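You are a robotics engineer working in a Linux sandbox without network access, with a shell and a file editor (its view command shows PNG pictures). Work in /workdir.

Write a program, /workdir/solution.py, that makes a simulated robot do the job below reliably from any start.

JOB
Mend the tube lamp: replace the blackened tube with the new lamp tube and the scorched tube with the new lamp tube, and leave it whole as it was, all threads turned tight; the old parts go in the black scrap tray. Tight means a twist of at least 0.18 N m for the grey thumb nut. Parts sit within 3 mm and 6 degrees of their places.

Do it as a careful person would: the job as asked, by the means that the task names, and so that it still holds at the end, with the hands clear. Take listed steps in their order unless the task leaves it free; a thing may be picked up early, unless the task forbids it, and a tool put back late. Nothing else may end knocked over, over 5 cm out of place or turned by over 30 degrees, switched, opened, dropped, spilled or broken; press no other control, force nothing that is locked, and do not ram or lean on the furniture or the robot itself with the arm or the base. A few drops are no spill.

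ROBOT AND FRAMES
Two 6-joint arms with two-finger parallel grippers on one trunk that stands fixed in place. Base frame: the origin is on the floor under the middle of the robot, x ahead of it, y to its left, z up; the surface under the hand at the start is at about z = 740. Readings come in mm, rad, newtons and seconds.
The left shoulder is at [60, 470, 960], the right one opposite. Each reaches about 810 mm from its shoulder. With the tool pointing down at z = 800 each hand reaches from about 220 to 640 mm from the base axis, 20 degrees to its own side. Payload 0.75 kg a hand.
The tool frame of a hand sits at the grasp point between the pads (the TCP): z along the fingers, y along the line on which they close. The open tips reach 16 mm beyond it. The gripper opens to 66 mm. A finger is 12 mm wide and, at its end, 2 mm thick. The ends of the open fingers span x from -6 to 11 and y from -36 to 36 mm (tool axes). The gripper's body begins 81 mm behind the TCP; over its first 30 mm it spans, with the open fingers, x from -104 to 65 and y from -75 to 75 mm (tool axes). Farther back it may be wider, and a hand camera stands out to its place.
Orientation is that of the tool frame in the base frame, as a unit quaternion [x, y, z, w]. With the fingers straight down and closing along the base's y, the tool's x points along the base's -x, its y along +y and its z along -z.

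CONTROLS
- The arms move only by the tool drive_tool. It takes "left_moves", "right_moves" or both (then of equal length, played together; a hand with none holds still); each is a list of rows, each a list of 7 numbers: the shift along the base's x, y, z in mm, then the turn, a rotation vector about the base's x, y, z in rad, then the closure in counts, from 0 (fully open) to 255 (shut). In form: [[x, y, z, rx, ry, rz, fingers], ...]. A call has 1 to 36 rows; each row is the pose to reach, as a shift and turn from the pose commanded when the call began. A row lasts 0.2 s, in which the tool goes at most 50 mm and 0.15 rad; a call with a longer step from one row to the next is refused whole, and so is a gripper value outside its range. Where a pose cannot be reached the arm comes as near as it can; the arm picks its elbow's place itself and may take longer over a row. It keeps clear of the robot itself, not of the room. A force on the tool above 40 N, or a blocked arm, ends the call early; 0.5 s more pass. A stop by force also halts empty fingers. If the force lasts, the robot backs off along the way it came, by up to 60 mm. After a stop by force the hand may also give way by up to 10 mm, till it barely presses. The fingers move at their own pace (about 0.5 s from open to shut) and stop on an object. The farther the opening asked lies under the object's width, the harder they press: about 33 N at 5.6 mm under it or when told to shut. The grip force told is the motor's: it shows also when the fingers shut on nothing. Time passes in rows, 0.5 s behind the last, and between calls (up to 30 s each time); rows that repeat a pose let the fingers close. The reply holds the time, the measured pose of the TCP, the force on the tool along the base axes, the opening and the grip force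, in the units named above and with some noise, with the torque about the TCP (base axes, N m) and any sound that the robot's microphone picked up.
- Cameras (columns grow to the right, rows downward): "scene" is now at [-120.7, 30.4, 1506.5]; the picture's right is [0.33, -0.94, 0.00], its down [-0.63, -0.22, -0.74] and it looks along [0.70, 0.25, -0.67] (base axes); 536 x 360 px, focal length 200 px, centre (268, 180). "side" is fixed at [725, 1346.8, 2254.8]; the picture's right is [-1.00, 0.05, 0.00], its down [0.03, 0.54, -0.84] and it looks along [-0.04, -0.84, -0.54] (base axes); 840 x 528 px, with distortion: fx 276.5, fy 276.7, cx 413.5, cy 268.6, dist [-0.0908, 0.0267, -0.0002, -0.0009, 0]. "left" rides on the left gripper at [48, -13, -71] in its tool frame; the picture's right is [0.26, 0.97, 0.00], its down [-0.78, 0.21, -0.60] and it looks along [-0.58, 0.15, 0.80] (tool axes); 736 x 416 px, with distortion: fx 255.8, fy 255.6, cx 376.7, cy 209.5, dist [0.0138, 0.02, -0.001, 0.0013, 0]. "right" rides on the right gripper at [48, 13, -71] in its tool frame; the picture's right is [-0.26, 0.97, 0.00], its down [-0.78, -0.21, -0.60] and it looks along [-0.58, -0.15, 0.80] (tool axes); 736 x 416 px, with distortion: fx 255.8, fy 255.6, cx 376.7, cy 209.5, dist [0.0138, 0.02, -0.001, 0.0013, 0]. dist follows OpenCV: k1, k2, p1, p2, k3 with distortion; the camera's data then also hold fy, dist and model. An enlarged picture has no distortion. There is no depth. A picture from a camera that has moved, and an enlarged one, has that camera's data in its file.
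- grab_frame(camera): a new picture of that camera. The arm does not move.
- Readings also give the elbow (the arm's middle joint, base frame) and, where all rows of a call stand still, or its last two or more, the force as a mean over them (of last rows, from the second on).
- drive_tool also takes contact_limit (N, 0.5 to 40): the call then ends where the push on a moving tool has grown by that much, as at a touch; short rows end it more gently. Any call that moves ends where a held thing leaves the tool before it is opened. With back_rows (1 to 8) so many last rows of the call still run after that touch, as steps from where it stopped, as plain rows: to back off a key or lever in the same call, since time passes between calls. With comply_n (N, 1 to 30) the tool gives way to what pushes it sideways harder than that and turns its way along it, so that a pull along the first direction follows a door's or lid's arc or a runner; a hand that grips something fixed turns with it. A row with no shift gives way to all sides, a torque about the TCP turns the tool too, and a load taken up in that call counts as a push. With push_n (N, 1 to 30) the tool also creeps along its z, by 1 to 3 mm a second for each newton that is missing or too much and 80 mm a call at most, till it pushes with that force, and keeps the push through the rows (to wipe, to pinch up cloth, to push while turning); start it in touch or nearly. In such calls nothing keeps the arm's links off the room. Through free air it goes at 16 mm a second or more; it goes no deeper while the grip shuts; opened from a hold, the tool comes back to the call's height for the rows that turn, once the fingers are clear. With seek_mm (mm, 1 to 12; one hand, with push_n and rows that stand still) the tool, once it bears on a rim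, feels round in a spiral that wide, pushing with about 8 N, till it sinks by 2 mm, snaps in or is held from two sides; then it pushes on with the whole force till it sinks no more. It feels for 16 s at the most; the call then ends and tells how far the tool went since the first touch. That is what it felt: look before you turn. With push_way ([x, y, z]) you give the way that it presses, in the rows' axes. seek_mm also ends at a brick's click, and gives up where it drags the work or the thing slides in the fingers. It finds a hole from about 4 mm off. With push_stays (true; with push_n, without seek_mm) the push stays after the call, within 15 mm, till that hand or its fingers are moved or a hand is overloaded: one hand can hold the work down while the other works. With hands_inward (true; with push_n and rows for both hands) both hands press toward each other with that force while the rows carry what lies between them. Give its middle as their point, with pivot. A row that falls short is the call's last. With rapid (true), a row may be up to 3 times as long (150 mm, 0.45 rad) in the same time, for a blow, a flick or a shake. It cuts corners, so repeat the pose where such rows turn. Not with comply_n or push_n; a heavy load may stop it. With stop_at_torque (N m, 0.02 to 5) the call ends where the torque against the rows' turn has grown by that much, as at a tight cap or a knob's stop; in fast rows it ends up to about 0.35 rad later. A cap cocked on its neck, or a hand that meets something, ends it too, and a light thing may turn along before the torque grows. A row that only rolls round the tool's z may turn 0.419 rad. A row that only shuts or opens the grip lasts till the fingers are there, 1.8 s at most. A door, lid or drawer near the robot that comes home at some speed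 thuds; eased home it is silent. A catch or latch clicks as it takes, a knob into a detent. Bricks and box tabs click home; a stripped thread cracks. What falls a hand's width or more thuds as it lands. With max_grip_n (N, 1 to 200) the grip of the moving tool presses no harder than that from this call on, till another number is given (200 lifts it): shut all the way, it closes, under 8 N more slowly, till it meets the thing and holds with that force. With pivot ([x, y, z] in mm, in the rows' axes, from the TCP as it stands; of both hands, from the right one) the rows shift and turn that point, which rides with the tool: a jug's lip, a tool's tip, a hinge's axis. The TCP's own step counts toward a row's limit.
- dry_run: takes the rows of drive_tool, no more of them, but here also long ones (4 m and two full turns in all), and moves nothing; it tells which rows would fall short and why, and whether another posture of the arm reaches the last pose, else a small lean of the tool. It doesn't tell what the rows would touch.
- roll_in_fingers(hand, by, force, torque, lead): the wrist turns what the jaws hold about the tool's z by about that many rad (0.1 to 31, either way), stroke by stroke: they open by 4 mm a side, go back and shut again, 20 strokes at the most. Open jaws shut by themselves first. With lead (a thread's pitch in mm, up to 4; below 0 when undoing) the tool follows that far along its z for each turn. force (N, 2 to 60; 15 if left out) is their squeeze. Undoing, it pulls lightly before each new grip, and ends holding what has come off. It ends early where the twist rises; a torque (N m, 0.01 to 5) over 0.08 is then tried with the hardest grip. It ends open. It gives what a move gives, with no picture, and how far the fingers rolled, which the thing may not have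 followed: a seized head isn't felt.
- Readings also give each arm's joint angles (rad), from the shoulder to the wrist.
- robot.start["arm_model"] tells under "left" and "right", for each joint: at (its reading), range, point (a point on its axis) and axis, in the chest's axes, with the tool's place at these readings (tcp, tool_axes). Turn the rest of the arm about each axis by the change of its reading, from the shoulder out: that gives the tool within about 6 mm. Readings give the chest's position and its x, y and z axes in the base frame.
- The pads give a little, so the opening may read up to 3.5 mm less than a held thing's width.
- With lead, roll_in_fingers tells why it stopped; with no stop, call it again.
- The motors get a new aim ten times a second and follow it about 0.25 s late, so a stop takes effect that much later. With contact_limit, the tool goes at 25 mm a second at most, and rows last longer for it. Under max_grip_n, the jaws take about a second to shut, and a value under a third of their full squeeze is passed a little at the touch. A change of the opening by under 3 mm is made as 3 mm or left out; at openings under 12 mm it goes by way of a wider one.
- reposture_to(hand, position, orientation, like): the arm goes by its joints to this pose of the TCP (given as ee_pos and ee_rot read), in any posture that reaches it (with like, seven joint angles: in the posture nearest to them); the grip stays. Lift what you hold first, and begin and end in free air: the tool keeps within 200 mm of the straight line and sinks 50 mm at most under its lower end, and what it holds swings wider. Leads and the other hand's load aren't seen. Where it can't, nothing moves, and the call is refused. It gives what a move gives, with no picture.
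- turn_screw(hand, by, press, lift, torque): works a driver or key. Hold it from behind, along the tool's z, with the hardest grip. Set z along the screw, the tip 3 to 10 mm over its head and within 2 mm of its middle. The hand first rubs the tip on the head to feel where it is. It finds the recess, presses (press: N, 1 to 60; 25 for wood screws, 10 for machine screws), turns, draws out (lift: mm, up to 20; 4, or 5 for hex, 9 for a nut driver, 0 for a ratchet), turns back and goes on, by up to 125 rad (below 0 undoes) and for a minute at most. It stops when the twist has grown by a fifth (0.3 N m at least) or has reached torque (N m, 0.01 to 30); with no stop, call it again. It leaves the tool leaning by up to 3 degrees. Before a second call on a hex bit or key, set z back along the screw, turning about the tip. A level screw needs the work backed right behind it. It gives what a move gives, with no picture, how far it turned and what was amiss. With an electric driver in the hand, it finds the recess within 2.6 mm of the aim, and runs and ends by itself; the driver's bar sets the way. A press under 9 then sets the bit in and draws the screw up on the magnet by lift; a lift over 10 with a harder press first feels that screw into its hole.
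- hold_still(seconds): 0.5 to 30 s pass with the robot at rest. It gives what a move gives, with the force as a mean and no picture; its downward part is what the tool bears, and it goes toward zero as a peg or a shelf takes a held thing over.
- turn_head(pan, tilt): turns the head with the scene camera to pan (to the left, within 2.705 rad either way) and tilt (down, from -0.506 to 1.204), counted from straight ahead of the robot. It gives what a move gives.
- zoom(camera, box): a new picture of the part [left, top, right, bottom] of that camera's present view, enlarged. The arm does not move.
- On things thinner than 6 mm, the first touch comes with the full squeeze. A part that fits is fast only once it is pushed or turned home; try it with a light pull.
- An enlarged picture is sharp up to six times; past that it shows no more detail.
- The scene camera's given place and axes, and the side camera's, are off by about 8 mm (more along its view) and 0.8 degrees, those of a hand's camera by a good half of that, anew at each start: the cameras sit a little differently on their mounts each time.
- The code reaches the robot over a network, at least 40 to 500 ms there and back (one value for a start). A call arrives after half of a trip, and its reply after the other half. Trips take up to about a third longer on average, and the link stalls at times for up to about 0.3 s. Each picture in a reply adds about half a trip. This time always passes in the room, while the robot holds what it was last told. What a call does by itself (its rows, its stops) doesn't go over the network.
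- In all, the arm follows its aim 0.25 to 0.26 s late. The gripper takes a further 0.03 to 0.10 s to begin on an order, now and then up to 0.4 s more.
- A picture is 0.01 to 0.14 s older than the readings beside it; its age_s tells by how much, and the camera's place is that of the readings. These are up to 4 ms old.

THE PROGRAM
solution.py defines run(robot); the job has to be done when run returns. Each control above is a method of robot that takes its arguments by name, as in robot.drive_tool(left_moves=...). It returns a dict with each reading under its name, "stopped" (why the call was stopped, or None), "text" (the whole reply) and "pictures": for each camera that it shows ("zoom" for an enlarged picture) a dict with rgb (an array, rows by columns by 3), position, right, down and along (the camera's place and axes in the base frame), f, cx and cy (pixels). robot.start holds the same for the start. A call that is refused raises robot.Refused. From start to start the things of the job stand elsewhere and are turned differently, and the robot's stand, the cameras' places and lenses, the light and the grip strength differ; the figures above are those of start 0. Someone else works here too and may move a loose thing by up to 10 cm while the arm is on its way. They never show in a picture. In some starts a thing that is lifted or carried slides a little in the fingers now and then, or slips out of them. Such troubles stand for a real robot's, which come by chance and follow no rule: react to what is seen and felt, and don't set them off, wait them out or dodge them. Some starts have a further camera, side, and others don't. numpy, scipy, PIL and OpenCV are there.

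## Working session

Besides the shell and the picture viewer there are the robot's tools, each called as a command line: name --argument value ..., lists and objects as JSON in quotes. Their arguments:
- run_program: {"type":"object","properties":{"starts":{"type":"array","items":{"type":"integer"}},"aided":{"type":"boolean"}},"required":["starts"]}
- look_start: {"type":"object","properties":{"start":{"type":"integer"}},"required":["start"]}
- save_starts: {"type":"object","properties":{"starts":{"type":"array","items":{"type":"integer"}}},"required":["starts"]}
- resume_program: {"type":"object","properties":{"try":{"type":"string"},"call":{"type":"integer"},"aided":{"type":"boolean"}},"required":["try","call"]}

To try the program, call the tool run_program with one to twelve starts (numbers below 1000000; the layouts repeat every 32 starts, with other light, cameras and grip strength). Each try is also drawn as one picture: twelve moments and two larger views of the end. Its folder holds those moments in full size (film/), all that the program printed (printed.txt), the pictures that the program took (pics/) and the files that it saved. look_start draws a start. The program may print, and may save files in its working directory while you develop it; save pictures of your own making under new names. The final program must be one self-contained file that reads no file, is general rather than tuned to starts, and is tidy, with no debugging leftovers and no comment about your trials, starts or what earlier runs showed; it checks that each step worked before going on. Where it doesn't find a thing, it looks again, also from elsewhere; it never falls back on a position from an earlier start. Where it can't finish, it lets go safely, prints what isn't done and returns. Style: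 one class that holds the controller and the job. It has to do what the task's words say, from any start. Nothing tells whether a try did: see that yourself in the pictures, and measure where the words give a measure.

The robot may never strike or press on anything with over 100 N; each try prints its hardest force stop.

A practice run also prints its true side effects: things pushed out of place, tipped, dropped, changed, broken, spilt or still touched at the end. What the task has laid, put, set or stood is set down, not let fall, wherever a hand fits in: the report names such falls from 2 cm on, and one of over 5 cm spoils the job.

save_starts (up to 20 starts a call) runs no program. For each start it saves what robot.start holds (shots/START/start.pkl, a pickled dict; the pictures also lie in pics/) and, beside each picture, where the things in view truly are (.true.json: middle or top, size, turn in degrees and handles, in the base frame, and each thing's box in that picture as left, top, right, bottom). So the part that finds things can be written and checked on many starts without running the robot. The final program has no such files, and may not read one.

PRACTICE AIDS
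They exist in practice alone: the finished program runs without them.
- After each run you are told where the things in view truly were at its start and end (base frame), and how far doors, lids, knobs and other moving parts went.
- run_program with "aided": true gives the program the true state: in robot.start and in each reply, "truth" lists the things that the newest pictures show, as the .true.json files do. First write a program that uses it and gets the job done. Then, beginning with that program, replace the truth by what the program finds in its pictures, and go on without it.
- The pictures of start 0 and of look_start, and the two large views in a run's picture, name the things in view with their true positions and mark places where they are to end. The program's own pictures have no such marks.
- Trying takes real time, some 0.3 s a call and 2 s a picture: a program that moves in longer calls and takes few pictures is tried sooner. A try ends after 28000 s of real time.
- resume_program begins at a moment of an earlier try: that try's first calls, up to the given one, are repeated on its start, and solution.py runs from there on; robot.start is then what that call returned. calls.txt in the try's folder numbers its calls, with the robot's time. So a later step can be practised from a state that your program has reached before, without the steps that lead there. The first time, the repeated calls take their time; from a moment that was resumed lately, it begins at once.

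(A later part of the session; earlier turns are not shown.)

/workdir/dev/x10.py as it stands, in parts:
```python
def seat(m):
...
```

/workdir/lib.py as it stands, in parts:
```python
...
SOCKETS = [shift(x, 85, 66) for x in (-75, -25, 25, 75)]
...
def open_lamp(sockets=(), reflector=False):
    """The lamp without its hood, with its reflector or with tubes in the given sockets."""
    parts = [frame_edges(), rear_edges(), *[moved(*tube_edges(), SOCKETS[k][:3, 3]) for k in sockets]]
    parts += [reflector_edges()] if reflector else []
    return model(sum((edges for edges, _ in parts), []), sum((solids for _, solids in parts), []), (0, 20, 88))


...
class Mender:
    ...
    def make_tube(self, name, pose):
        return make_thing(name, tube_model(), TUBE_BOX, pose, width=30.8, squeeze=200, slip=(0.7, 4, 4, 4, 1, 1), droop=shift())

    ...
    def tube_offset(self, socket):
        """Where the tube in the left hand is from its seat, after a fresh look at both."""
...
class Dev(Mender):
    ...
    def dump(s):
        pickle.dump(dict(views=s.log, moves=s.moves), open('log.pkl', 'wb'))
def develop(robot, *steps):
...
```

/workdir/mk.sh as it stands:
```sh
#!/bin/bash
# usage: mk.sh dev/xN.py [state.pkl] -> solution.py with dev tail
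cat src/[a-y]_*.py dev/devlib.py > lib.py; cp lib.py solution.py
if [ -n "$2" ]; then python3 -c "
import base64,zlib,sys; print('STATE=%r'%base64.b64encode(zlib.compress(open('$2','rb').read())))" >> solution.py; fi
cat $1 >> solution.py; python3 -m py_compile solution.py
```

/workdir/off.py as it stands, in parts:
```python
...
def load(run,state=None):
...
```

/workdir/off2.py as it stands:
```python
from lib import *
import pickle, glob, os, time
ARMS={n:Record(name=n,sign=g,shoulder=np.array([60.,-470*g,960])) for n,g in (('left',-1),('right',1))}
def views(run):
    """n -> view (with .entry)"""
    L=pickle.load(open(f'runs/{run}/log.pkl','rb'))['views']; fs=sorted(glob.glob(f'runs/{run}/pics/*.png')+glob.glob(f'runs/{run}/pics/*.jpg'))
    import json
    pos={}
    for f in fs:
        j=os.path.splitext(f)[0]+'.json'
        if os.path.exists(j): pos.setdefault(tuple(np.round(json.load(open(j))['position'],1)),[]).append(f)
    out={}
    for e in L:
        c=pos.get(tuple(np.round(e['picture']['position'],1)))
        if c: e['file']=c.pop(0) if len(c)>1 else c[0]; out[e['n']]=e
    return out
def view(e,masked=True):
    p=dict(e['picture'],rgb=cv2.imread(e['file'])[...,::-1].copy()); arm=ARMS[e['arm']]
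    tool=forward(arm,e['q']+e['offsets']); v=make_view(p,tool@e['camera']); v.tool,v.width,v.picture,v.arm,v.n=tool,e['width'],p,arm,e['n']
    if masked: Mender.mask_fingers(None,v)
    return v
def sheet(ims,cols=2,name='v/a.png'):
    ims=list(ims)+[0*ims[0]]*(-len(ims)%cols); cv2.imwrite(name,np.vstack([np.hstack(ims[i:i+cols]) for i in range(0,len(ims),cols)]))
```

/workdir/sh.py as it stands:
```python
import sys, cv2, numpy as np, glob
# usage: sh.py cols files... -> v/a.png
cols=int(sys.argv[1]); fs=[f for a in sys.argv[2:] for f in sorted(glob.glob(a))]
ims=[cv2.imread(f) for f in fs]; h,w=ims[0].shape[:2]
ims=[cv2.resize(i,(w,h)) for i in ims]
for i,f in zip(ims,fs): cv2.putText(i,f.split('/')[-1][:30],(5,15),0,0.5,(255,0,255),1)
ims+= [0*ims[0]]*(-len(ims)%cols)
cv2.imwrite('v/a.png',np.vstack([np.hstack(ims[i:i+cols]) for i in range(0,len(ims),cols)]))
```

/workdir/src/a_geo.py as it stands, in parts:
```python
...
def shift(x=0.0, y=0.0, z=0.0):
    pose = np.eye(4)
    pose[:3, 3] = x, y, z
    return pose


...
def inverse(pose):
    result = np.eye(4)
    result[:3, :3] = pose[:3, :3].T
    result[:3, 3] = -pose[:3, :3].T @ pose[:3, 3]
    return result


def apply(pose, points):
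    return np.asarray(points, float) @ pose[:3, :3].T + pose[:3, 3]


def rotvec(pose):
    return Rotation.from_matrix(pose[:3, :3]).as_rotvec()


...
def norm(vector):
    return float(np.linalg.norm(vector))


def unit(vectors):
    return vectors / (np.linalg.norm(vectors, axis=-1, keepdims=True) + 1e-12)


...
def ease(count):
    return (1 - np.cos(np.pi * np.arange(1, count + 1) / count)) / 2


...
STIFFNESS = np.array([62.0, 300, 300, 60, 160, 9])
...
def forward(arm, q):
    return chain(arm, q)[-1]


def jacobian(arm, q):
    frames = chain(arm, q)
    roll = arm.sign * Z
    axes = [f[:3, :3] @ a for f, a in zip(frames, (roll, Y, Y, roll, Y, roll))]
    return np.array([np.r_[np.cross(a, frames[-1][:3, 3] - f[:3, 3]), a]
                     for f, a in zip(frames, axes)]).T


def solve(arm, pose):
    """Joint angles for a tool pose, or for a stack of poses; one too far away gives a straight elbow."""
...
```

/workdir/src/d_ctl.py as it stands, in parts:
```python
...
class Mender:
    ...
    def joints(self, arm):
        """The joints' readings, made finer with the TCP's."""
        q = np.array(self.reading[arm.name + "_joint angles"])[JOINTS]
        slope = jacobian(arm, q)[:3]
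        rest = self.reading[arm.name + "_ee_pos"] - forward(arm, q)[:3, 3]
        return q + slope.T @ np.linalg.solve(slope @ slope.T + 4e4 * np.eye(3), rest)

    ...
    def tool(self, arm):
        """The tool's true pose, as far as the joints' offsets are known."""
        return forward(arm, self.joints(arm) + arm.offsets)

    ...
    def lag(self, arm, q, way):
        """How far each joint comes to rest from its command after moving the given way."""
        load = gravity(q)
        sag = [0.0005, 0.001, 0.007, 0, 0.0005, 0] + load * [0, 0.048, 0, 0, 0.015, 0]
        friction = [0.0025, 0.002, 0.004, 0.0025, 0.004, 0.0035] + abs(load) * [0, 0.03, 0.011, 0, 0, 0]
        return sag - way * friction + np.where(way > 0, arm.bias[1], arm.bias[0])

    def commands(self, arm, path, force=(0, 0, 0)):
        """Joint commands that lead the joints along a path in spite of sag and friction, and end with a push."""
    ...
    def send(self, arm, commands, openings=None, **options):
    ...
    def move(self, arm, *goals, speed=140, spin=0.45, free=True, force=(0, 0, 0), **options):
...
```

View /workdir/v/a.png

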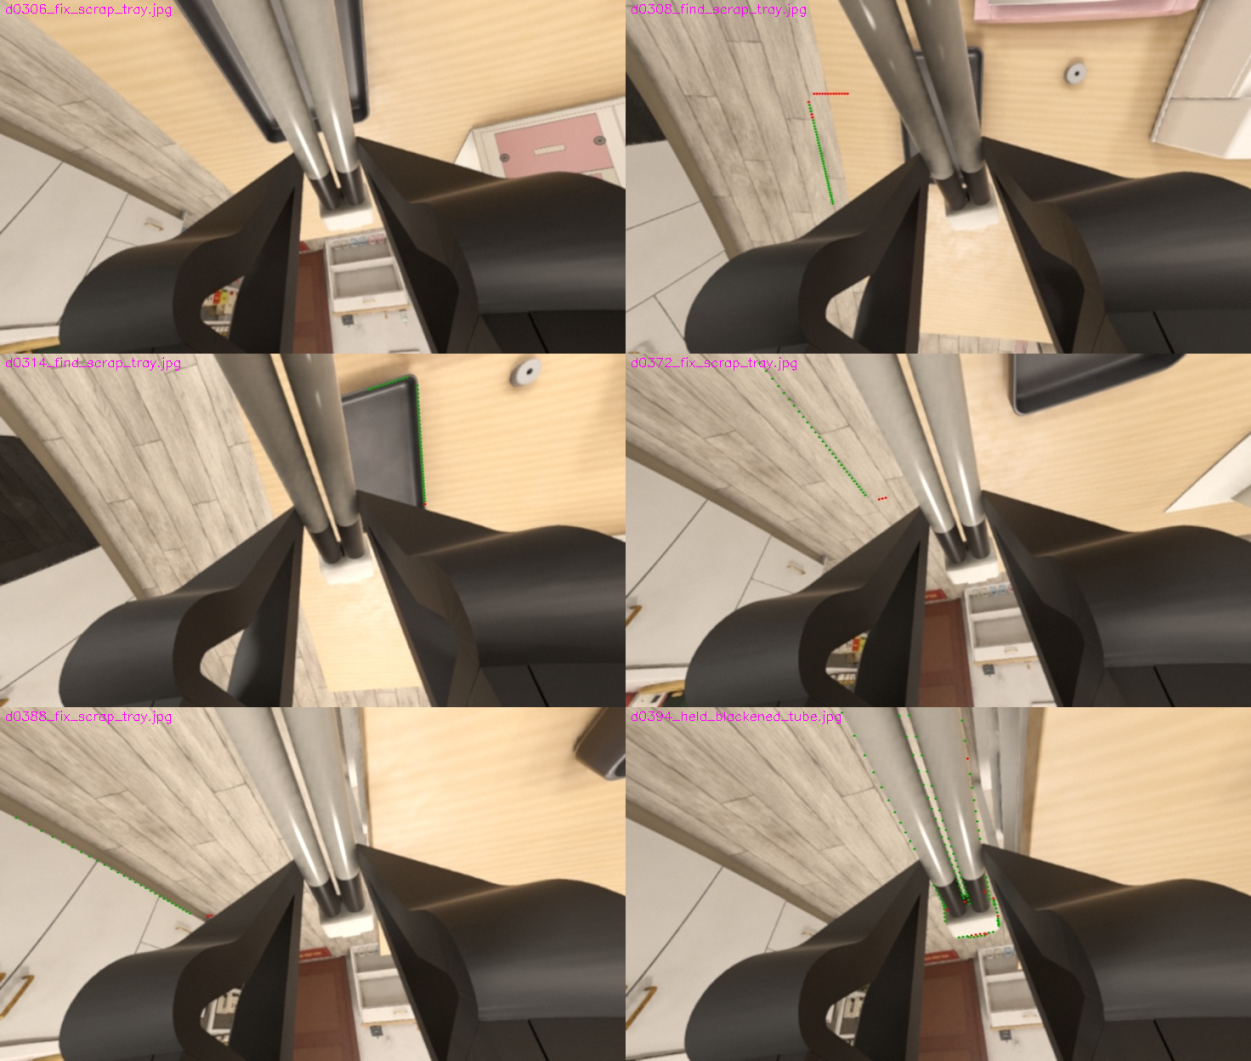

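```bash
cd /workdir && cat > t21.py <<'EOF'
from off2 import *
import sys
run,a,b=sys.argv[1],int(sys.argv[2]),int(sys.argv[3])
L=pickle.load(open(f'runs/{run}/log.pkl','rb'))
V=[e for e in L['views'] if e['n']<=b and e['lamp'] is not None]
for m in L['moves']:
    if a<=m['n']<=b:
        arm=ARMS[m['arm']]; e=[v for v in V if v['arm']==m['arm']][-1]; lamp=[v for v in V if v['n']<=m['n']][-1]['lamp']
        T=inverse(lamp)@forward(arm,m['q']+e['offsets'])
        print(m['n'],m['arm'][0],apply(T,[5,0,16]),'F',np.array(m['F'])@lamp[:3,:3],'cmd-q',1000*(m['cmd']-m['q']),'way',m['way'].astype(int))
EOF
./py t21.py 034_start87 359 364; ./py t21.py 034_start73 294 298;  ./py t21.py 034_start73 311 322
```

```text
361 r [ 38.4 131.8 116.8] F [-1.5  1.3  2.5] cmd-q [-2.5 -8.   5.5 17.6 -7.6 -7.7] way [-1  1  1  1 -1 -1]
362 r [ 37.  131.9 110.5] F [-2.2  0.8  4.6] cmd-q [-1.5 -1.9  1.4  2.5 -6.7 -2.6] way [-1  1  1  1 -1 -1]
363 r [ 36.9 132.5 110.2] F [-5.3  1.5 25.8] cmd-q [ -0.6  42.9  25.3 -56.8 -13.2  -2.6] way [-1  1  1  1 -1 -1]
364 r [ 57.1 170.8  61.1] F [-2.5  1.5  1.6] cmd-q [  1.3 -11.5   4.6   9.6  -2.4  -3.6] way [-1  1  1  1 -1 -1]
295 r [ 34.2 117.4 121.3] F [-1.9  0.8  2.7] cmd-q [ 3.8 -7.  -0.9 -0.7 -5.2  6.2] way [ 1  1  1  1 -1 -1]
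296 r [ 34.  116.8 111. ] F [ 4.  -0.9  3.2] cmd-q [ 2.7 -5.7 -0.6  1.4 -6.   1.8] way [ 1  1  1  1 -1 -1]
297 r [ 34.1 116.9 111.2] F [-0.9  1.3 26.2] cmd-q [  2.   46.8  25.6 -14.3  12.6  -0.2] way [ 1  1  1  1 -1 -1]
298 r [ 34.5 117.5 111. ] F [ 9.9  2.2 27.6] cmd-q [61.5 47.8 27.7 -4.9 17.3 -0.2] way [ 1  1  1  1 -1 -1]
311 l [-75.2  58.   61. ] F [-0.1  0.6 -4.4] cmd-q [  0.7 -38.1 -10.7  -3.3  -0.    6.3] way [ 1 -1 -1 -1  1  1]
312 l [-75.2  62.5  60.7] F [ -5.4 -18.1   7.9] cmd-q [ -6.4  -1.  -20.2  -4.7  -8.4  -0. ] way [-1  1 -1  1  1 -1]
315 l [-76.   71.7  61.3] F [ -2.4 -13.3   2.8] cmd-q [-18.2  -6.9 -20.6  -8.8  -6.7   3.2] way [-1  1 -1 -1  1 -1]
316 l [-75.6  71.8  61.5] F [ 2.9  1.9 -0.9] cmd-q [-12.5 -39.6  -3.  -10.9 -20.5   5.5] way [ 1 -1  1 -1 -1  1]
317 l [-75.6  71.8  61.4] F [ 4.1  1.  -1.6] cmd-q [-21.  -38.3 -11.5 -11.5 -14.5   4.5] way [ 1 -1  1 -1 -1  1]
318 l [-75.6  71.9  61.5] F [ 2.6 -2.  -1.2] cmd-q [-17.8 -40.4  -6.  -24.4 -21.4  16.5] way [ 1 -1  1 -1 -1  1]
319 l [-75.6  72.   61.4] F [ 3.3 -5.  -3.3] cmd-q [-25.9 -39.5 -13.  -23.2 -17.5  14.5] way [ 1 -1  1 -1 -1  1]
320 l [-75.7  72.   61.5] F [ 3.6 -3.2 -1.7] cmd-q [-27.4 -42.1  -9.2 -18.  -24.1  10.5] way [ 1 -1  1 -1 -1  1]
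321 l [-75.7  72.1  61.4] F [ 0.6 -9.8 -3.1] cmd-q [-35.4 -41.3 -16.4 -18.7 -20.4   9.5] way [ 1 -1  1 -1 -1  1]
322 l [-75.7  72.1  61.3] F [ 3.8 -6.4 -1.3] cmd-q [-33.5 -44.4 -10.  -29.7 -28.7  12.5] way [ 1 -1  1 -1 -1  1]
```

```bash
cd /workdir && cp -r src src_ctx6 && cat rep.py && cat > t22.py <<'EOF'
from off2 import *
run='034_start73'; N=314
L=pickle.load(open(f'runs/{run}/log.pkl','rb')); st=pickle.load(open(f'runs/{run}/state_open_up.pkl','rb'))
e=[v for v in L['views'] if v['n']==N][0]
pose=forward(ARMS['left'],e['q']+e['offsets'])@e['camera']
st['lamp'].pose=pose@e['items'][0][1]; st['lamp'].shape=open_lamp({1,2,3})
for name in ('left','right'):
    m=[m for m in L['moves'] if m['arm']==name and m['n']<=N][-1]; a=st[name]; a.command,a.way,a.opening=m['cmd'],m['way'],0.0
st['left'].held=e['held']; st['left'].thing=Mender.make_tube(None,'new tube',np.eye(4)); st['ncall']=N
pickle.dump(st,open('s73_314.pkl','wb')); print(st['lamp'].pose, st['left'].synced, st['right'].synced)
EOF
./py t22.py
cat > dev/x50.py <<'EOF'
def press(m, arm, force, way_dir=None, pose=None):
    q = m.joints(arm) if pose is None else solve(arm, pose) - arm.offsets
    J = jacobian(arm, q)
    arm.give = J[:3].T @ force / 1000 / STIFFNESS
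    arm.way = np.clip(np.linalg.solve(J, np.r_[unit(force if way_dir is None else way_dir), 0, 0, 0]) / 0.0003, -1, 1)
    goal = q - m.lag(arm, q, arm.way) + arm.give
    m.send(arm, [arm.command + share * (goal - arm.command) for share in ease(5)])
def test(m):
    arm = m.left; seat = m.lamp.pose @ SOCKETS[0]; R = seat[:3, :3]
    m.move(arm, seat @ shift(y=-1.5) @ inverse(arm.held), speed=10, free=False)
    for force in (0, 3, 6, 8, 10, 12, 14, 16, 18, 20, 22, 24):
        if force: press(m, arm, force * R[:, 1] - 2 * Z, R[:, 1], seat @ shift(y=-1) @ inverse(arm.held))
        T = inverse(seat) @ m.tool(arm) @ arm.held
        print(f"push {force:.0f} {T[:3, 3]} {np.degrees(rotvec(T))} F {np.array(m.reading['left_wrist_force']) @ R} right {np.array(m.reading['right_wrist_force']) @ R} {apply(inverse(m.lamp.pose) @ m.tool(m.right), [5, 0, 16])}", arm.way)
        if "snap" in m.replies or T[1, 3] > 3: break
def run(robot):
    develop(robot, test)
EOF
./mk.sh dev/x50.py s73_314.pkl
```

```text
def rep(f,a,b,n=1):
    s=open(f).read(); assert s.count(a)>=1,('missing',a[:60]); assert n==0 or s.count(a)==n,('count',s.count(a),a[:60]); open(f,'w').write(s.replace(a,b))
def meth(f,name,new):
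    """replace def name (method or function) by new text"""
    import re
    s=open(f).read(); m=re.search(r'^( *)def '+name+r'\(',s,re.M); assert m,name
    ind=len(m.group(1)); e=re.search(r'\n+(?= {0,%d}\S)|\Z'%ind,s[m.end():]); 
    open(f,'w').write(s[:m.start()]+new.strip('\n')+s[m.end()+e.start():]+('' if e.group(0) else '\n'))
[[ -0.3   0.9   0.  420.4]
 [ -0.9  -0.3  -0.   92.2]
 [  0.   -0.    1.  740.4]
 [  0.    0.    0.    1. ]] True True
```

resume_program --try "034_start73" --call 314 --aided true

```text
start 73: the program ran to its end; ended at 741 s after 13 calls; force stops 0; side effects: tube lamp is still touched; lamp tube0 is still touched; picture: runs/035_start73/film.png
truly, at the start (base frame, mm): tube lamp middle [520.0, 271.0, 799.0], turned -104.0 degrees; lamp hood middle [488.0, 279.0, 851.0], turned -104.0 degrees; lamp tube middle [476.0, 584.0, 762.0], turned -104.0 degrees; lamp tube middle [462.0, 528.0, 762.0], turned -104.0 degrees; grey thumb nut middle [518.0, 397.0, 855.0], turned -104.0 degrees; grey thumb nut middle [458.0, 161.0, 855.0], turned -104.0 degrees; black scrap tray top [575.0, -228.0, 744.0], turned -64.0 degrees; blue tube tray middle [472.0, 555.0, 752.0], turned -104.0 degrees; black scrap tray middle [575.0, -228.0, 755.0], turned -64.0 degrees
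truly, at the end (base frame, mm): tube lamp middle [451.0, 77.0, 799.0], turned -110.0 degrees; lamp reflector middle [532.0, 324.0, 784.0], turned -22.0 degrees; lamp hood middle [531.0, 324.0, 763.0], turned -21.0 degrees; lamp tube middle [465.0, 151.0, 806.0], turned -110.0 degrees; lamp tube middle [449.0, 105.0, 806.0], turned -110.0 degrees; lamp tube middle [462.0, 528.0, 762.0], turned -104.0 degrees; lamp tube middle [414.0, 11.0, 806.0], turned -110.0 degrees; grey thumb nut middle [320.0, 365.0, 747.0], turned -120.0 degrees; grey thumb nut middle [345.0, -162.0, 747.0], turned -145.0 degrees; blackened tube middle [564.0, -208.0, 753.0], turned 116.0 degrees; scorched tube middle [431.0, 58.0, 806.0], turned -110.0 degrees; black scrap tray top [575.0, -228.0, 744.0], turned -64.0 degrees; black scrap tray middle [575.0, -228.0, 755.0], turned -64.0 degrees; tube lamp leaflet middle [836.0, 142.0, 873.0], turned -85.0 degrees; blue tube tray middle [472.0, 555.0, 752.0], turned -104.0 degrees
truly, parts that move: pink mailer left inner wall turns from 90 (shut) to 0 (open) degrees: 0 at the start, 0 to 0 on the way, 0 at the end
```

```bash
cd /workdir; cat runs/035_start73/out.txt | cut -c1-230
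```

```text
push 0 [-0.2 -2.1  0.4] [-0.4  0.2 -0.2] F [-2.8 -7.6  0.3] right [10.2  2.  25.8] [ 38.  119.3 110.2] [-1.  1. -1. -1.  1. -1.]
push 3 [-0.2 -1.3  0.2] [-0.3  0.2 -0. ] F [-1.5 -8.6  3.3] right [ 9.1  2.3 25.2] [ 38.1 119.4 110.2] [-1.  1. -1.  1.  1. -1.]
push 6 [-0.1 -1.   0.2] [-0.3 -0.1 -0. ] F [ 0.3 -9.2  3.8] right [ 7.3  2.7 23.6] [ 38.1 119.5 110.2] [-1.  1. -1.  1.  1. -1.]
push 8 [-0.2 -1.   0.2] [-0.4 -0.1  0. ] F [ -1.5 -13.1   5.1] right [ 6.   3.3 23.9] [ 38.1 119.5 110.2] [-1.  1. -1.  1.  1. -1.]
push 10 [-0.2 -1.   0.1] [-0.3  0.   0.1] F [ -1.1 -14.7   3.7] right [ 5.8  3.2 24.1] [ 38.1 119.5 110.2] [-1.  1. -1.  1.  1. -1.]
push 12 [-0.2 -1.   0.1] [-0.4  0.1 -0. ] F [ -3.2 -19.    4.3] right [ 6.8  3.5 24.1] [ 38.1 119.5 110.2] [-1.  1. -1.  1.  1. -1.]
push 14 [-0.2 -1.   0.2] [-0.4  0.   0. ] F [  1.  -15.    2.7] right [ 6.8  4.3 23.5] [ 38.1 119.5 110.2] [-1.  1. -1.  1.  1. -1.]
push 16 [-0.3 -0.9  0.2] [-0.3  0.1 -0.1] F [ -1.  -19.3   3.1] right [ 5.7  4.  24.5] [ 38.1 119.5 110.2] [-1.  1. -1.  1.  1. -1.]
push 18 [-0.3 -0.9  0.2] [-0.4  0.1 -0.1] F [ -0.4 -20.7   4.3] right [ 6.1  4.2 23.5] [ 38.2 119.5 110.1] [-1.  1. -1.  1.  1. -1.]
push 20 [-0.5  0.   0.3] [-0.2  0.1 -0.3] F [ -0.3 -20.7   0.2] right [ 7.1  3.2 23.5] [ 38.1 119.7 110.1] [-1.  1. -1.  1.  1. -1.]
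push 22 [-0.5  0.   0.3] [-0.2  0.1 -0.3] F [  0.7 -20.3   0.5] right [ 6.6  3.5 24.6] [ 38.1 119.7 110.1] [-1.  1. -1.  1.  1. -1.]
push 24 [-1.2  2.5  0.5] [ 0.4  0.1 -0.5] F [  3.2 -18.9  -0.5] right [ 4.6  6.2 22.7] [ 38.  119.9 110.3] [-1.  1. -1.  1.  1. -1.]
ALL DONE
```

```bash
cd /workdir && grep -E "^holder|holding|entered|push |heard|seated|Trying" runs/034_start73/out.txt | sed -E 's/ Tz=.*//; s/ +/ /g; s/\[ /[/g' | cut -c1-170 | awk 'f;/\[517\]/{f=1}' | head -50; echo; grep -E "^holder|holding|entered|push |heard|seated|Trying" runs/034_start66/out.txt | sed -E 's/ Tz=.*//; s/ +/ /g; s/\[ /[/g' | cut -c1-170 | head -30
```

```text
holder 0 [36. 134.] (0, 40, 0) 31.0 0.33
[548] r holding t=1185 p=[0.4 -0.4 0.8] F=[2.7 -7.4 33.2]
[565] l entered [-0.2 -10. 0.2] t=1209 p=[-75.3 67.5 79. ] F=[-14.4 9.6 5.9]
[566] l push 5 [-0.1 -1.2 0.4] [-0.5 0.1 0. ] t=1213 p=[-75.2 76.2 79.2] F=[-15.9 8.9 3.3]
[567] l push 5 [0.1 -1.3 0.4] [-0.4 -0.2 -0.1] t=1215 p=[-75. 76. 79.2] F=[1. -3.3 -1.1]
[568] l push 8 [0.2 -1.2 0.4] [-0.1 0.1 -0.1] t=1217 p=[-74.9 76.1 79.1] F=[-11.4 6.3 2.9]
[569] l push 8 [0.1 -1. 0.5] [-0.6 0.1 -0.1] t=1219 p=[-75. 76.4 79.3] F=[-2.5 -1.8 -0.7]
[570] l push 11 [0.1 -1.1 0.5] [-0.3 0.2 -0. ] t=1221 p=[-74.9 76.2 79.2] F=[-1.9 -2.8 -0.9]
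[571] l push 11 [0.1 -1. 0.5] [-0.5 0.1 0.1] t=1223 p=[-75. 76.4 79.3] F=[-2.1 -1.1 -0.9]
[572] l push 14 [-0. -1. 0.5] [-0.3 0.1 -0. ] t=1225 p=[-75.1 76.3 79.2] F=[-4.1 -0.8 -2.2]
[573] l push 14 [-0.1 -1. 0.5] [-0.4 -0.2 -0. ] t=1227 p=[-75.2 76.4 79.2] F=[-5.8 -0.2 -1. ]
[574] l push 16 [-0.3 -0.5 0.3] [-0. -0. -0.1] t=1229 p=[-75.4 76.8 79. ] F=[-6.6 -0.5 -3.1]
[575] l push 16 [-0.3 -0.1 0.3] [-0.4 -0.2 -0. ] t=1231 p=[-75.5 77.3 79. ] F=[-6.1 -1.7 -0.7]
[576] l push 19 [-0.3 -0.1 0.2] [-0.2 -0.1 -0.1] t=1233 p=[-75.5 77.2 78.9] F=[-12.2 4. -4.6]
[577] l push 19 [-0.7 1.3 0.5] [-0.1 0.3 0. ] t=1235 p=[-75.8 78.6 79.3] F=[-5.9 -1.7 -2.6]
[578] l push 22 [-0.8 1.4 0.4] [-0. 0.3 -0.1] t=1237 p=[-75.8 78.7 79.1] F=[-7.4 0.2 -4.2]
[579] l push 22 [-1.2 3.2 0.7] [0.1 -0.1 -0.1] t=1239 p=[-76.3 80.4 79.4] F=[-5.2 -4.3 -3.9]
 seated? [0.2 -4.5 -0.4] [3.4 -0.1 1.1] [34, 41] False
Trying again: the new tube doesn't latch
holder 0 [36. 134.] (0, 40, 0) 33.0 0.33
[604] r holding t=1294 p=[-0.6 0.1 0.8] F=[-10. -2. 27.4]
holder 0 [36. 134.] (0, 40, 0) 33.0 0.33
[633] r holding t=1356 p=[-0.6 0.9 0.7] F=[7.1 -4.8 31.7]
[650] l entered [1. -10.8 -0.1] t=1380 p=[-74.1 66.2 78. ] F=[-14.2 9.6 5. ]
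[660] l entered [-1.5 -6.7 0.3] t=1392 p=[-76.5 69.8 78.6] F=[-7.2 5.9 1.5]
[661] l push 5 [-0.1 -1. 0.3] [-0.3 0.1 -0.2] t=1396 p=[-75.2 75.6 78.6] F=[-8.5 4.7 1.9]
[662] l push 5 [-0.1 -0.8 0.3] [-0.2 -0. 0.2] t=1398 p=[-75.1 75.7 78.5] F=[1.3 -2.1 -0.5]
[663] l push 8 [-0.1 -0.9 0.2] [-0.1 0.1 -0. ] t=1400 p=[-75.1 75.6 78.5] F=[-3.9 0.3 -3.8]
[664] l push 8 [0. -0.8 0.2] [-0.3 -0. 0.1] t=1402 p=[-75. 75.7 78.5] F=[-0.6 -2.1 -1.5]
[665] l push 11 [-0.1 -0.8 0.2] [-0.2 0.2 -0. ] t=1404 p=[-75.1 75.7 78.5] F=[-1.9 -2. -1.8]
[666] l push 11 [0. -0.6 0.1] [-0.5 -0.1 0.2] t=1406 p=[-75. 75.9 78.4] F=[-2.9 -0.8 0.2]
[667] l push 14 [-0.1 -0.6 0.2] [-0.1 0. 0.1] t=1408 p=[-75.1 75.9 78.4] F=[-4.4 -0.7 -0.6]
[668] l push 14 [-0.3 -0.5 0.2] [-0.4 0.1 0.1] t=1410 p=[-75.3 76. 78.5] F=[-4.3 -1.4 -1.1]
[669] l push 16 [-0.2 -0.5 0.1] [-0.1 0. 0.1] t=1412 p=[-75.2 75.9 78.4] F=[-4.7 0.7 -2. ]
[670] l push 16 [-0.3 -0.4 -0.1] [-0.1 0. 0.2] t=1414 p=[-75.3 76.1 78.2] F=[-6.7 0.1 -1. ]
[671] l push 19 [-0.2 -0.4 0. ] [-0.1 0. 0. ] t=1416 p=[-75.3 76.1 78.3] F=[-11.8 4.6 -3.2]
 <672> heard: snap
[672] l push 19 [-0.4 1.8 0.5] [0.2 -0.2 -0. ] t=1418 p=[-75.5 78.2 78.7] F=[-1.7 -3.8 -3.6]
 seated? [0.1 -0.3 0.2] [-1.2 0.1 -0.1] [38, 31] True
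holder 2 [79. 113.] (40, 50, 90) 30.0 0.37
[693] r holding t=1458 p=[-2.9 1.6 1.1] F=[-9.3 1.5 24.2]
 <702> heard: pop
holder 2 [79. 113.] (40, 50, 90) 30.0 0.37
[760] r holding t=1605 p=[-1.5 3.3 1.3] F=[2.6 -6.8 27. ]
[774] l entered [2. -10.8 0.6] t=1626 p=[26.9 59. 78.8] F=[-15.4 14.9 7. ]
[775] l push 5 [-0.4 -2. 0.7] [-0.2 0.2 -0.1] t=1629 p=[24.7 67.7 78.8] F=[-14.8 12.1 4. ]
 <776> heard: snap
[776] l push 5 [-0.4 -0.5 0.8] [-0.5 0.2 -0.2] t=1632 p=[24.6 69.3 79. ] F=[0.6 -5.8 -0.7]
 seated? [-0.1 -0.3 0.2] [-1.3 0.1 0.3] [41, 33] True
Trying again: the nut has gone from its place

holder 0 [74. 120.] (0, 40, 0) 53.0 0.29
[220] r holding t=508 p=[-1.1 0.6 0. ] F=[-6.6 -0.9 31.3]
 <231> heard: pop
holder 0 [74. 120.] (0, 40, 0) 53.0 0.29
[291] r holding t=658 p=[-2. 0.2 0.6] F=[10.3 4.1 29.7]
[308] l entered [0.5 -10.4 -0.3] t=680 p=[-74.5 67.1 78.9] F=[-11.9 6.7 5.2]
[309] l push 5 [-0. -1.2 -0.3] [-0.4 -0. 0.2] t=684 p=[-75. 76.2 78.9] F=[-11.9 4.5 1.8]
[310] l push 5 [-0. -0.4 -0.1] [-0.2 -0. -0.1] t=687 p=[-75. 77. 79.1] F=[-1.1 -3.3 -2.8]
[311] l push 8 [-0.1 -0.4 -0.1] [-0.3 0.1 -0.2] t=688 p=[-75.1 76.9 79.1] F=[-2.5 -3.3 -4.4]
[312] l push 8 [0.1 -0.2 -0.3] [-0.3 0.1 0. ] t=692 p=[-74.9 77.2 78.9] F=[-2.5 -4.9 -4.6]
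[313] l push 11 [0.3 -0.1 -0.3] [-0.2 0.1 -0.3] t=693 p=[-74.7 77.2 78.9] F=[-6.4 -3.3 -3.1]
[314] l push 11 [-0.5 0.8 -0. ] [-0.2 0.2 -0.2] t=697 p=[-75.5 78.2 79.1] F=[-3.6 -5.4 -3.8]
[315] l push 14 [-0.5 0.9 -0. ] [0.1 -0. -0.1] t=698 p=[-75.5 78.2 79.1] F=[-5. -4.7 -5.3]
[316] l push 14 [-1. 3.4 0.1] [0.1 0.1 -0.2] t=702 p=[-76. 80.7 79.3] F=[-1.7 -6.7 -9.4]
[317] l push 16 [-1.2 3.9 0.1] [0.4 0.2 -0.5] t=703 p=[-76.2 81.1 79.2] F=[-3.7 -7.6 -6.4]
[318] l push 16 [-1.7 6.9 0.5] [0.4 -0.2 -0.3] t=707 p=[-76.8 84.2 79.6] F=[2. -8.9 -11.1]
[319] l push 19 [-1.6 7.7 1. ] [0.7 -0.1 -0.7] t=708 p=[-76.8 84.8 80. ] F=[0.6 -7.3 -18.7]
[320] l push 19 [-2.4 9.5 0.9] [0.6 -0.2 -0.2] t=712 p=[-77.5 86.7 79.9] F=[2. -10.8 -12.3]
[321] l push 22 [-2.5 9.5 0.9] [0.6 -0.2 -0.4] t=714 p=[-77.6 86.7 80. ] F=[3.9 -11.6 -14.3]
[322] l push 22 [-4.3 12.1 1.1] [0.7 -0.4 0.1] t=718 p=[-79.4 89.3 80.1] F=[2.4 -11.2 -11.8]
 seated? [-2.1 -4.3 -0.2] [3.7 0.2 -0.2] [-7, -6] False
Trying again: the new tube doesn't latch
holder 0 [74. 120.] (0, 40, 0) 57.0 0.29
[347] r holding t=768 p=[-1.2 1.3 0.1] F=[-5.4 2.1 23.6]
Trying again: the fingers missed the new tube
holder 0 [74. 120.] (0, 40, 0) 57.0 0.29
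[373] r holding t=823 p=[-1.1 0. -0.1] F=[-7.1 -0.9 25.5]
Trying again: the fingers missed the new tube
holder 0 [74. 120.] (0, 40, 0) 57.0 0.29
[401] r holding t=885 p=[0.4 0.3 0.3] F=[-10.7 -3.6 25.5]
```

```bash
cd /workdir
python3 - <<'EOF'
s=open('/workdir/dev/x50.py').read()
s=s[:s.index('def test')]+'''
def state(m, tag):
    arm = m.left; seat = m.lamp.pose @ SOCKETS[0]; R = seat[:3, :3]
    T = inverse(seat) @ m.tool(arm) @ arm.held
    print(f"{tag} {T[:3, 3]} {np.degrees(rotvec(T))} F {np.array(m.reading['left_wrist_force']) @ R} right {np.array(m.reading['right_wrist_force']) @ R} {apply(inverse(m.lamp.pose) @ m.tool(m.right), [5, 0, 16])}")
    return T[1, 3]
def test(m):
    arm = m.left; seat = m.lamp.pose @ SOCKETS[0]
    m.move(arm, seat @ shift(y=-1.5) @ inverse(arm.held), speed=10, free=False)
    state(m, "in")
    for beyond in (1, 3, 5, 7, 10):
        seat = m.lamp.pose @ SOCKETS[0]
        m.move(arm, seat @ shift(y=-8) @ inverse(arm.held), speed=10, free=False)
        state(m, "back")
        q = solve(arm, seat @ shift(y=beyond) @ inverse(arm.held)) - arm.offsets
        q0 = solve(arm, seat @ shift(y=-1) @ inverse(arm.held)) - arm.offsets
        c = m.commands(arm, [q], 10 * seat[:3, 1] - 2 * Z)[0]
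        m.send(arm, [c, c + q0 - q, c + q0 - q])
        state(m, f"tap {beyond}")
        print(m.tube_offset(0))
        if "snap" in m.replies: break
def run(robot):
    develop(robot, test)
'''
open('/workdir/dev/x51.py','w').write(s)
EOF
./mk.sh dev/x51.py s73_314.pkl
```

```text
(no output)
```

resume_program --try "034_start73" --call 314

```text
start 73: the program ran to its end; ended at 746 s after 22 calls; force stops 0; side effects: tube lamp is still touched; lamp tube0 is still touched; picture: runs/036_start73/film.png
truly, at the start (base frame, mm): tube lamp middle [520.0, 271.0, 799.0], turned -104.0 degrees; lamp hood middle [488.0, 279.0, 851.0], turned -104.0 degrees; lamp tube middle [476.0, 584.0, 762.0], turned -104.0 degrees; lamp tube middle [462.0, 528.0, 762.0], turned -104.0 degrees; grey thumb nut middle [518.0, 397.0, 855.0], turned -104.0 degrees; grey thumb nut middle [458.0, 161.0, 855.0], turned -104.0 degrees; black scrap tray top [575.0, -228.0, 744.0], turned -64.0 degrees; blue tube tray middle [472.0, 555.0, 752.0], turned -104.0 degrees; black scrap tray middle [575.0, -228.0, 755.0], turned -64.0 degrees
truly, at the end (base frame, mm): tube lamp middle [449.0, 76.0, 799.0], turned -110.0 degrees; lamp reflector middle [532.0, 324.0, 784.0], turned -22.0 degrees; lamp hood middle [531.0, 324.0, 763.0], turned -21.0 degrees; lamp tube middle [464.0, 151.0, 806.0], turned -109.0 degrees; lamp tube middle [447.0, 104.0, 806.0], turned -110.0 degrees; lamp tube middle [462.0, 528.0, 762.0], turned -104.0 degrees; lamp tube middle [413.0, 10.0, 806.0], turned -110.0 degrees; grey thumb nut middle [320.0, 365.0, 747.0], turned -120.0 degrees; grey thumb nut middle [345.0, -162.0, 747.0], turned -145.0 degrees; blackened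 tube middle [564.0, -208.0, 753.0], turned 116.0 degrees; scorched tube middle [430.0, 57.0, 806.0], turned -110.0 degrees; black scrap tray top [575.0, -228.0, 744.0], turned -64.0 degrees; black scrap tray middle [575.0, -228.0, 755.0], turned -64.0 degrees; tube lamp leaflet middle [836.0, 142.0, 873.0], turned -85.0 degrees; blue tube tray middle [472.0, 555.0, 752.0], turned -104.0 degrees
```

```bash
cd /workdir; cat $(ls -d runs/* | tail -1)/out.txt | grep -v loose | cut -c1-200
```

```text
in [-0.3 -2.1  0.5] [-0.2  0.1  0. ] F [-2.9 -7.3  1.1] right [10.1  3.2 25.9] [ 37.8 119.3 110.3]
back [-0.1 -7.4  0.2] [ 0.2 -0.3  0.1] F [ 3.2  8.2 -2.4] right [ 8.6  2.3 25.8] [ 37.8 119.3 110.3]
tap 1 [-0.4 -1.   0.3] [-0.2 -0.  -0.2] F [ -1.6 -15.4   3.9] right [ 6.6  3.4 23.7] [ 37.9 119.4 110.3]
  [319] l held new tube share 0.90 sup 47 sc 31 moved [-0.  -0.1  0. ] [-0.  -0.2  0. ]
  [320] l fix lamp share 0.89 sup 100 sc 65 moved [-0.2  0.2 -0.1] [0. 0. 0.]
[-0.2 -1.3  0.4]
back [-0.5 -7.   0.3] [ 0.3 -0.2  0.2] F [ 3.2  9.1 -2.7] right [10.   3.  26.3] [ 38.  119.1 110.4]
tap 3 [-0.1 -1.   0.4] [-0.2  0.  -0. ] F [ -3.4 -17.9   3.7] right [ 6.2  3.6 24.7] [ 38.1 119.3 110.3]
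  [323] l held new tube share 0.88 sup 45 sc 30 moved [-0. -0.  0.] [-0.1 -0.1  0. ]
  [324] l fix lamp share 0.90 sup 102 sc 67 moved [0.1 0.1 0. ] [ 0.  -0.   0.1]
[-0.1 -1.   0.4]
back [-0.8 -7.1  0.4] [ 0.3 -0.1  0.2] F [ 3.   8.9 -2.9] right [ 9.3  3.2 26.4] [ 38.1 118.9 110.3]
tap 5 [-0.2 -1.   0.5] [-0.1 -0.  -0.2] F [ -1.1 -16.9   6.3] right [ 4.1  4.7 24.5] [ 38.2 119.1 110.2]
  [327] l held new tube share 0.86 sup 43 sc 30 moved [ 0.  -0.3  0.1] [-0.1 -0.1 -0. ]
  [328] l fix lamp share 0.89 sup 95 sc 60 moved [-0.2 -0.1  0. ] [-0.1  0.  -0.1]
[-0.1 -1.4  0.6]
back [ 0.3 -7.1  0.4] [ 0.3 -0.1  0.2] F [ 3.   8.7 -3.6] right [ 9.8  4.1 26.8] [ 38.  119.1 110.4]
tap 7 [ 0.2 -1.   0.6] [-0.3 -0.   0.1] F [ -0.6 -14.6  10.7] right [ 4.4  5.1 22.4] [ 38.1 119.4 110.3]
  [331] l held new tube share 0.86 sup 43 sc 30 moved [ 0.  -0.1  0. ] [-0.1 -0.1  0. ]
  [332] l fix lamp share 0.86 sup 95 sc 61 moved [ 0.1  0.2 -0. ] [ 0. -0.  0.]
[ 0.1 -1.3  0.6]
back [-0.1 -7.2  0.5] [ 0.4 -0.4  0.1] F [ 2.6  8.8 -3.1] right [10.9  2.3 28.7] [ 37.8 118.9 110.4]
    <334> heard: snap
tap 10 [-0.1  0.7  0.5] [-0.4  0.2 -0.2] F [  1.6 -11.2  11.2] right [ 4.1  4.7 23.8] [ 38.  119.3 110.2]
  [335] l held new tube share 0.86 sup 43 sc 28 moved [-0.   0.1  0. ] [ 0.  -0.2 -0.1]
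  [336] l fix lamp share 0.89 sup 98 sc 62 moved [-0.5  0.5 -0.1] [ 0.   0.1 -0.3]
[ 0.1 -0.2  0.5]
ALL DONE
```

```bash
cd /workdir
sed -n '/\[464\]/,$p' runs/034_start92/out.txt | grep -v '^  File\|^    [a-z~^]' | cut -c1-150 | head -12; grep -B8 -A3 -E "Trying again: the (nut|hands)" runs/034_start73/out.txt | cut -c1-150; grep sits runs/034_start73/out.txt; python3 sh.py 2 'runs/034_start92/d046[5-9]*' 'runs/034_start92/d047[0-4]*'
```

```text
[464] r holding t=945 p=[-1.5  2.4  1.2] F=[-12.2  -4.   23.9] Tz=-0.12 w=0.0 f=16.1
  [467] l fix lamp share 0.92 sup 309 sc 218 moved [ 1.3 -0.5 -0.6] [-0.2 -0.3 -0.6]
  [469] l fix lamp share 0.90 sup 213 sc 140 moved [-0.3  0.1  0.7] [-0.1  0.1  0.2]
  [471] l fix lamp share 0.87 sup 168 sc 104 moved [-0.2 -0.2 -0.6] [ 0.2 -0.1 -0.1]
[473] l closed in t=960 p=[1.3 1.3 3.6] F=[-2.   2.6  2. ] Tz=0.13 w=43.7 f=0.0
Trying again: the fingers don't get round the lamp
    <475> stopped in row 7 (left hand): the force on the tool passed its limit at 40 N (the readings are from after the stop); the commanded pose is n
Trying again: the left arm was stopped
      gap 33.0
    <477> stopped in row 9 (left hand): the arm was blocked (hand on something outside); the commanded pose is now the measured one
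Trying again: the left arm was stopped
      gap 35.0
  [1002] l fix lamp share 0.88 sup 67 sc 43 moved [0.3 0.1 0.4] [-0. -0.  0.]
[1002] l closed in t=2069 p=[-0.   0.6  0.7] F=[0.5 0.3 1.8] Tz=-0.01 w=43.7 f=0.0
[1005] l tighten 8.6 twist 0.17 idle 0.00 t=2074 p=[ 2.3 -0.  18.3] F=[ 7.7 -6.1 -2.2] Tz=0.18 w=24.3 f=33.2
[1006] l tighten 8.1 twist 0.21 idle 0.00 t=2075 p=[ 2.3  0.  18.3] F=[ 5.5 -3.7 -2.1] Tz=0.25 w=24.3 f=32.9
[1007] l tighten 7.6 twist 0.25 idle 0.00 t=2077 p=[ 2.2  0.  18.4] F=[-0.6 -2.2 -7. ] Tz=0.3 w=24.3 f=32.7
[1008] l tighten 7.1 twist 0.28 idle 0.00 t=2078 p=[ 2.2  0.  18.4] F=[-0.6 -1.1 -6.9] Tz=0.31 w=24.3 f=33.5
  [1016] r fix nut share 0.94 sup 32 sc 21 moved [-0.8 -0.5 -1.2] [ 0.   0.2 -0. ]
  [1018] r fix nut share 0.57 sup 23 sc 15 moved [-0.5  0.9  2.3] [ 0.  0. -0.]
Trying again: the nut has gone from its place
  [1027] r fix nut share 0.92 sup 31 sc 22 moved [-0.  -0.2 -0.2] [ 0.  0. -0.]
  [1029] r fix nut share 0.81 sup 33 sc 18 moved [-1.4  1.   3.7] [0. 0. 0.]
  [1031] r fix nut share 0.88 sup 37 sc 23 moved [-0.5  0.2  0.5] [-0.  0.  0.]
--
[1111] r tighten 8.1 twist 0.19 idle 0.01 t=2316 p=[ 2.3  0.7 18.4] F=[1.4 2.7 0.1] Tz=0.18 w=24.3 f=32.5
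[1112] r tighten 7.6 twist 0.22 idle 0.01 t=2317 p=[ 2.1  0.7 18.7] F=[-4.5 -6.5  0.4] Tz=0.23 w=24.3 f=32.6
[1113] r tighten 7.1 twist 0.23 idle 0.01 t=2318 p=[ 2.3  0.6 18.6] F=[-2.6 -3.9  5.1] Tz=0.21 w=24.3 f=33.4
[1114] r tighten 6.6 twist 0.22 idle 0.01 t=2320 p=[ 2.6  0.7 18.4] F=[2.  4.2 0.1] Tz=0.21 w=24.3 f=33.7
[1115] r tighten 6.1 twist 0.25 idle 0.01 t=2321 p=[ 2.2  0.8 18.4] F=[ 8.2 14.1 -0.5] Tz=0.25 w=24.3 f=32.8
[1116] r tighten 5.6 twist 0.29 idle 0.01 t=2322 p=[ 2.6  0.6 18.7] F=[ -9.4 -13.3  -0.1] Tz=0.31 w=24.3 f=33.1
CHECKPOINT close_up 1121 2330.1
      gap 1.0
Trying again: the hands are in each other's way
  [1130] l fix lamp share 0.84 sup 144 sc 89 moved [-3.5 -1.5  1.6] [-0.4 -0.   0.3]
  [1132] l fix lamp share 0.91 sup 128 sc 79 moved [1.1 0.  0.5] [ 0.1  0.2 -0.1]
  [1134] l fix lamp share 0.89 sup 95 sc 60 moved [-0.6  0.1 -0.2] [-0.1 -0.  -0.1]
   sits [-0.2 -0.  -0.  -0.   0.   0. ] 0.8108236928714904 0.9352900920087526
   sits [-0. -0. -0.  0. -0. -0.] 0.8884414377894146 0.9227166414655739
```

View /workdir/v/a.png

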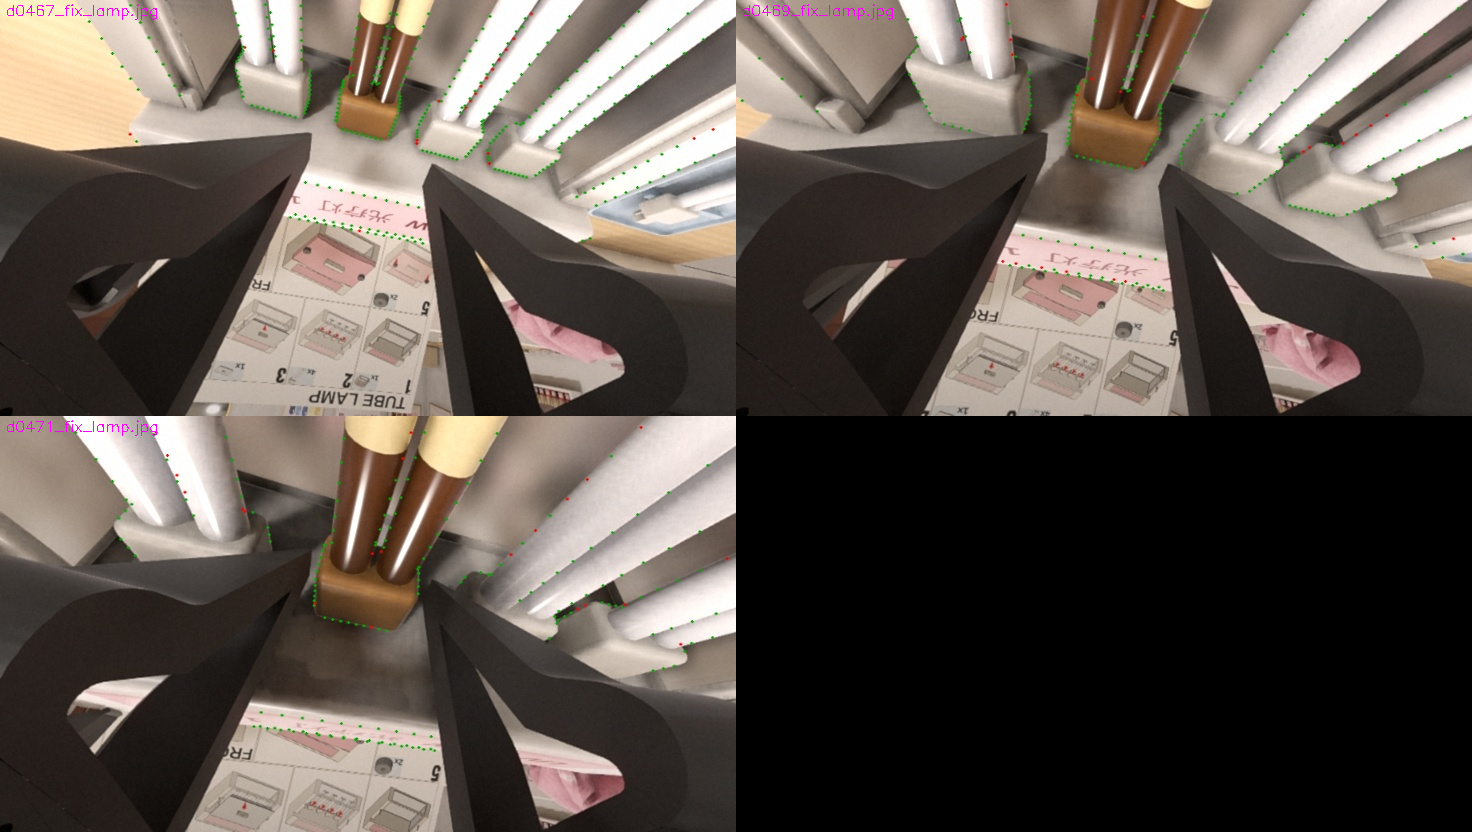

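```bash
cd /workdir && ./py t21.py 034_start92 465 473; cat > t23.py <<'EOF'
from off2 import *
import sys
for run in sys.argv[1:]:
    L=pickle.load(open(f'runs/{run}/log.pkl','rb')); E={'left':[],'right':[]}; prev={}
    for m in L['moves']:
        arm=ARMS[m['arm']]
        if m['free'] is True and m['arm'] in prev:
            d=norm(forward(arm,m['goal'])[:3,3]-forward(arm,prev[m['arm']])[:3,3])
            E[m['arm']].append((d,norm(forward(arm,m['goal'])[:3,3]-forward(arm,m['q'])[:3,3])))
        prev[m['arm']]=m['q']
    for k,e in E.items():
        e=np.array(e)
        print(run,k,[(lo,len(x),np.percentile(x,[50,90,100]).round(1).tolist()) for lo,hi in((0,3),(3,30),(30,999)) for x in [e[(e[:,0]>lo)&(e[:,0]<=hi),1]] if len(x)])
EOF
./py t23.py 034_start92 034_start73 034_start66 034_start87
```

```text
465 l [ 21.8  45.8 125.3] F [1.1 1.3 3.3] cmd-q [ 2.6 -3.7 -0.5 -3.1 -8.3  1.5] way [ 1  1  1 -1 -1  1]
468 l [26.6 73.  82.6] F [-5.3 -4.5  1.8] cmd-q [ -6.4  -7.3 -10.9  -0.2 -13.   -5.9] way [-1  1 -1 -1 -1 -1]
470 l [22.7 74.3 60.2] F [-0.2 -0.4  2.5] cmd-q [ -2.   -8.2   1.6  -8.6 -11.7   5.6] way [-1  1  1 -1 -1  1]
472 l [25.  73.  61.2] F [ 8.5  5.6 -3.7] cmd-q [ -0.  -37.1   0.3  -3.1 -11.3  -0.4] way [ 1 -1  1 -1 -1  1]
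473 l [23.6 74.3 56.8] F [-2.7 -1.9  2. ] cmd-q [ -1.9 -11.9  -3.   -3.4  -0.9  -3.9] way [-1  1  1 -1 -1 -1]
034_start92 left [(0, 24, [1.5, 2.8, 4.3]), (3, 19, [1.3, 3.6, 12.4]), (30, 43, [1.7, 2.8, 28.3])]
034_start92 right [(0, 19, [1.4, 2.2, 4.4]), (3, 13, [1.4, 2.7, 4.1]), (30, 66, [1.5, 3.1, 15.0])]
034_start73 left [(0, 98, [1.2, 2.5, 3.7]), (3, 77, [1.6, 4.9, 9.5]), (30, 113, [1.0, 2.0, 3.1])]
034_start73 right [(0, 22, [1.3, 1.9, 3.2]), (3, 28, [1.1, 3.1, 5.1]), (30, 81, [1.2, 2.1, 10.8])]
034_start66 left [(0, 33, [1.3, 2.5, 2.7]), (3, 25, [1.4, 2.9, 4.6]), (30, 52, [1.2, 2.1, 5.0])]
034_start66 right [(0, 5, [1.0, 3.7, 5.3]), (3, 3, [1.2, 1.2, 1.2]), (30, 34, [1.0, 2.2, 3.7])]
034_start87 left [(0, 26, [1.4, 2.3, 3.5]), (3, 20, [1.1, 2.1, 2.6]), (30, 29, [1.3, 2.9, 3.2])]
034_start87 right [(0, 13, [1.4, 2.8, 3.9]), (3, 16, [1.5, 4.0, 29.0]), (30, 52, [1.2, 2.2, 4.4])]
```

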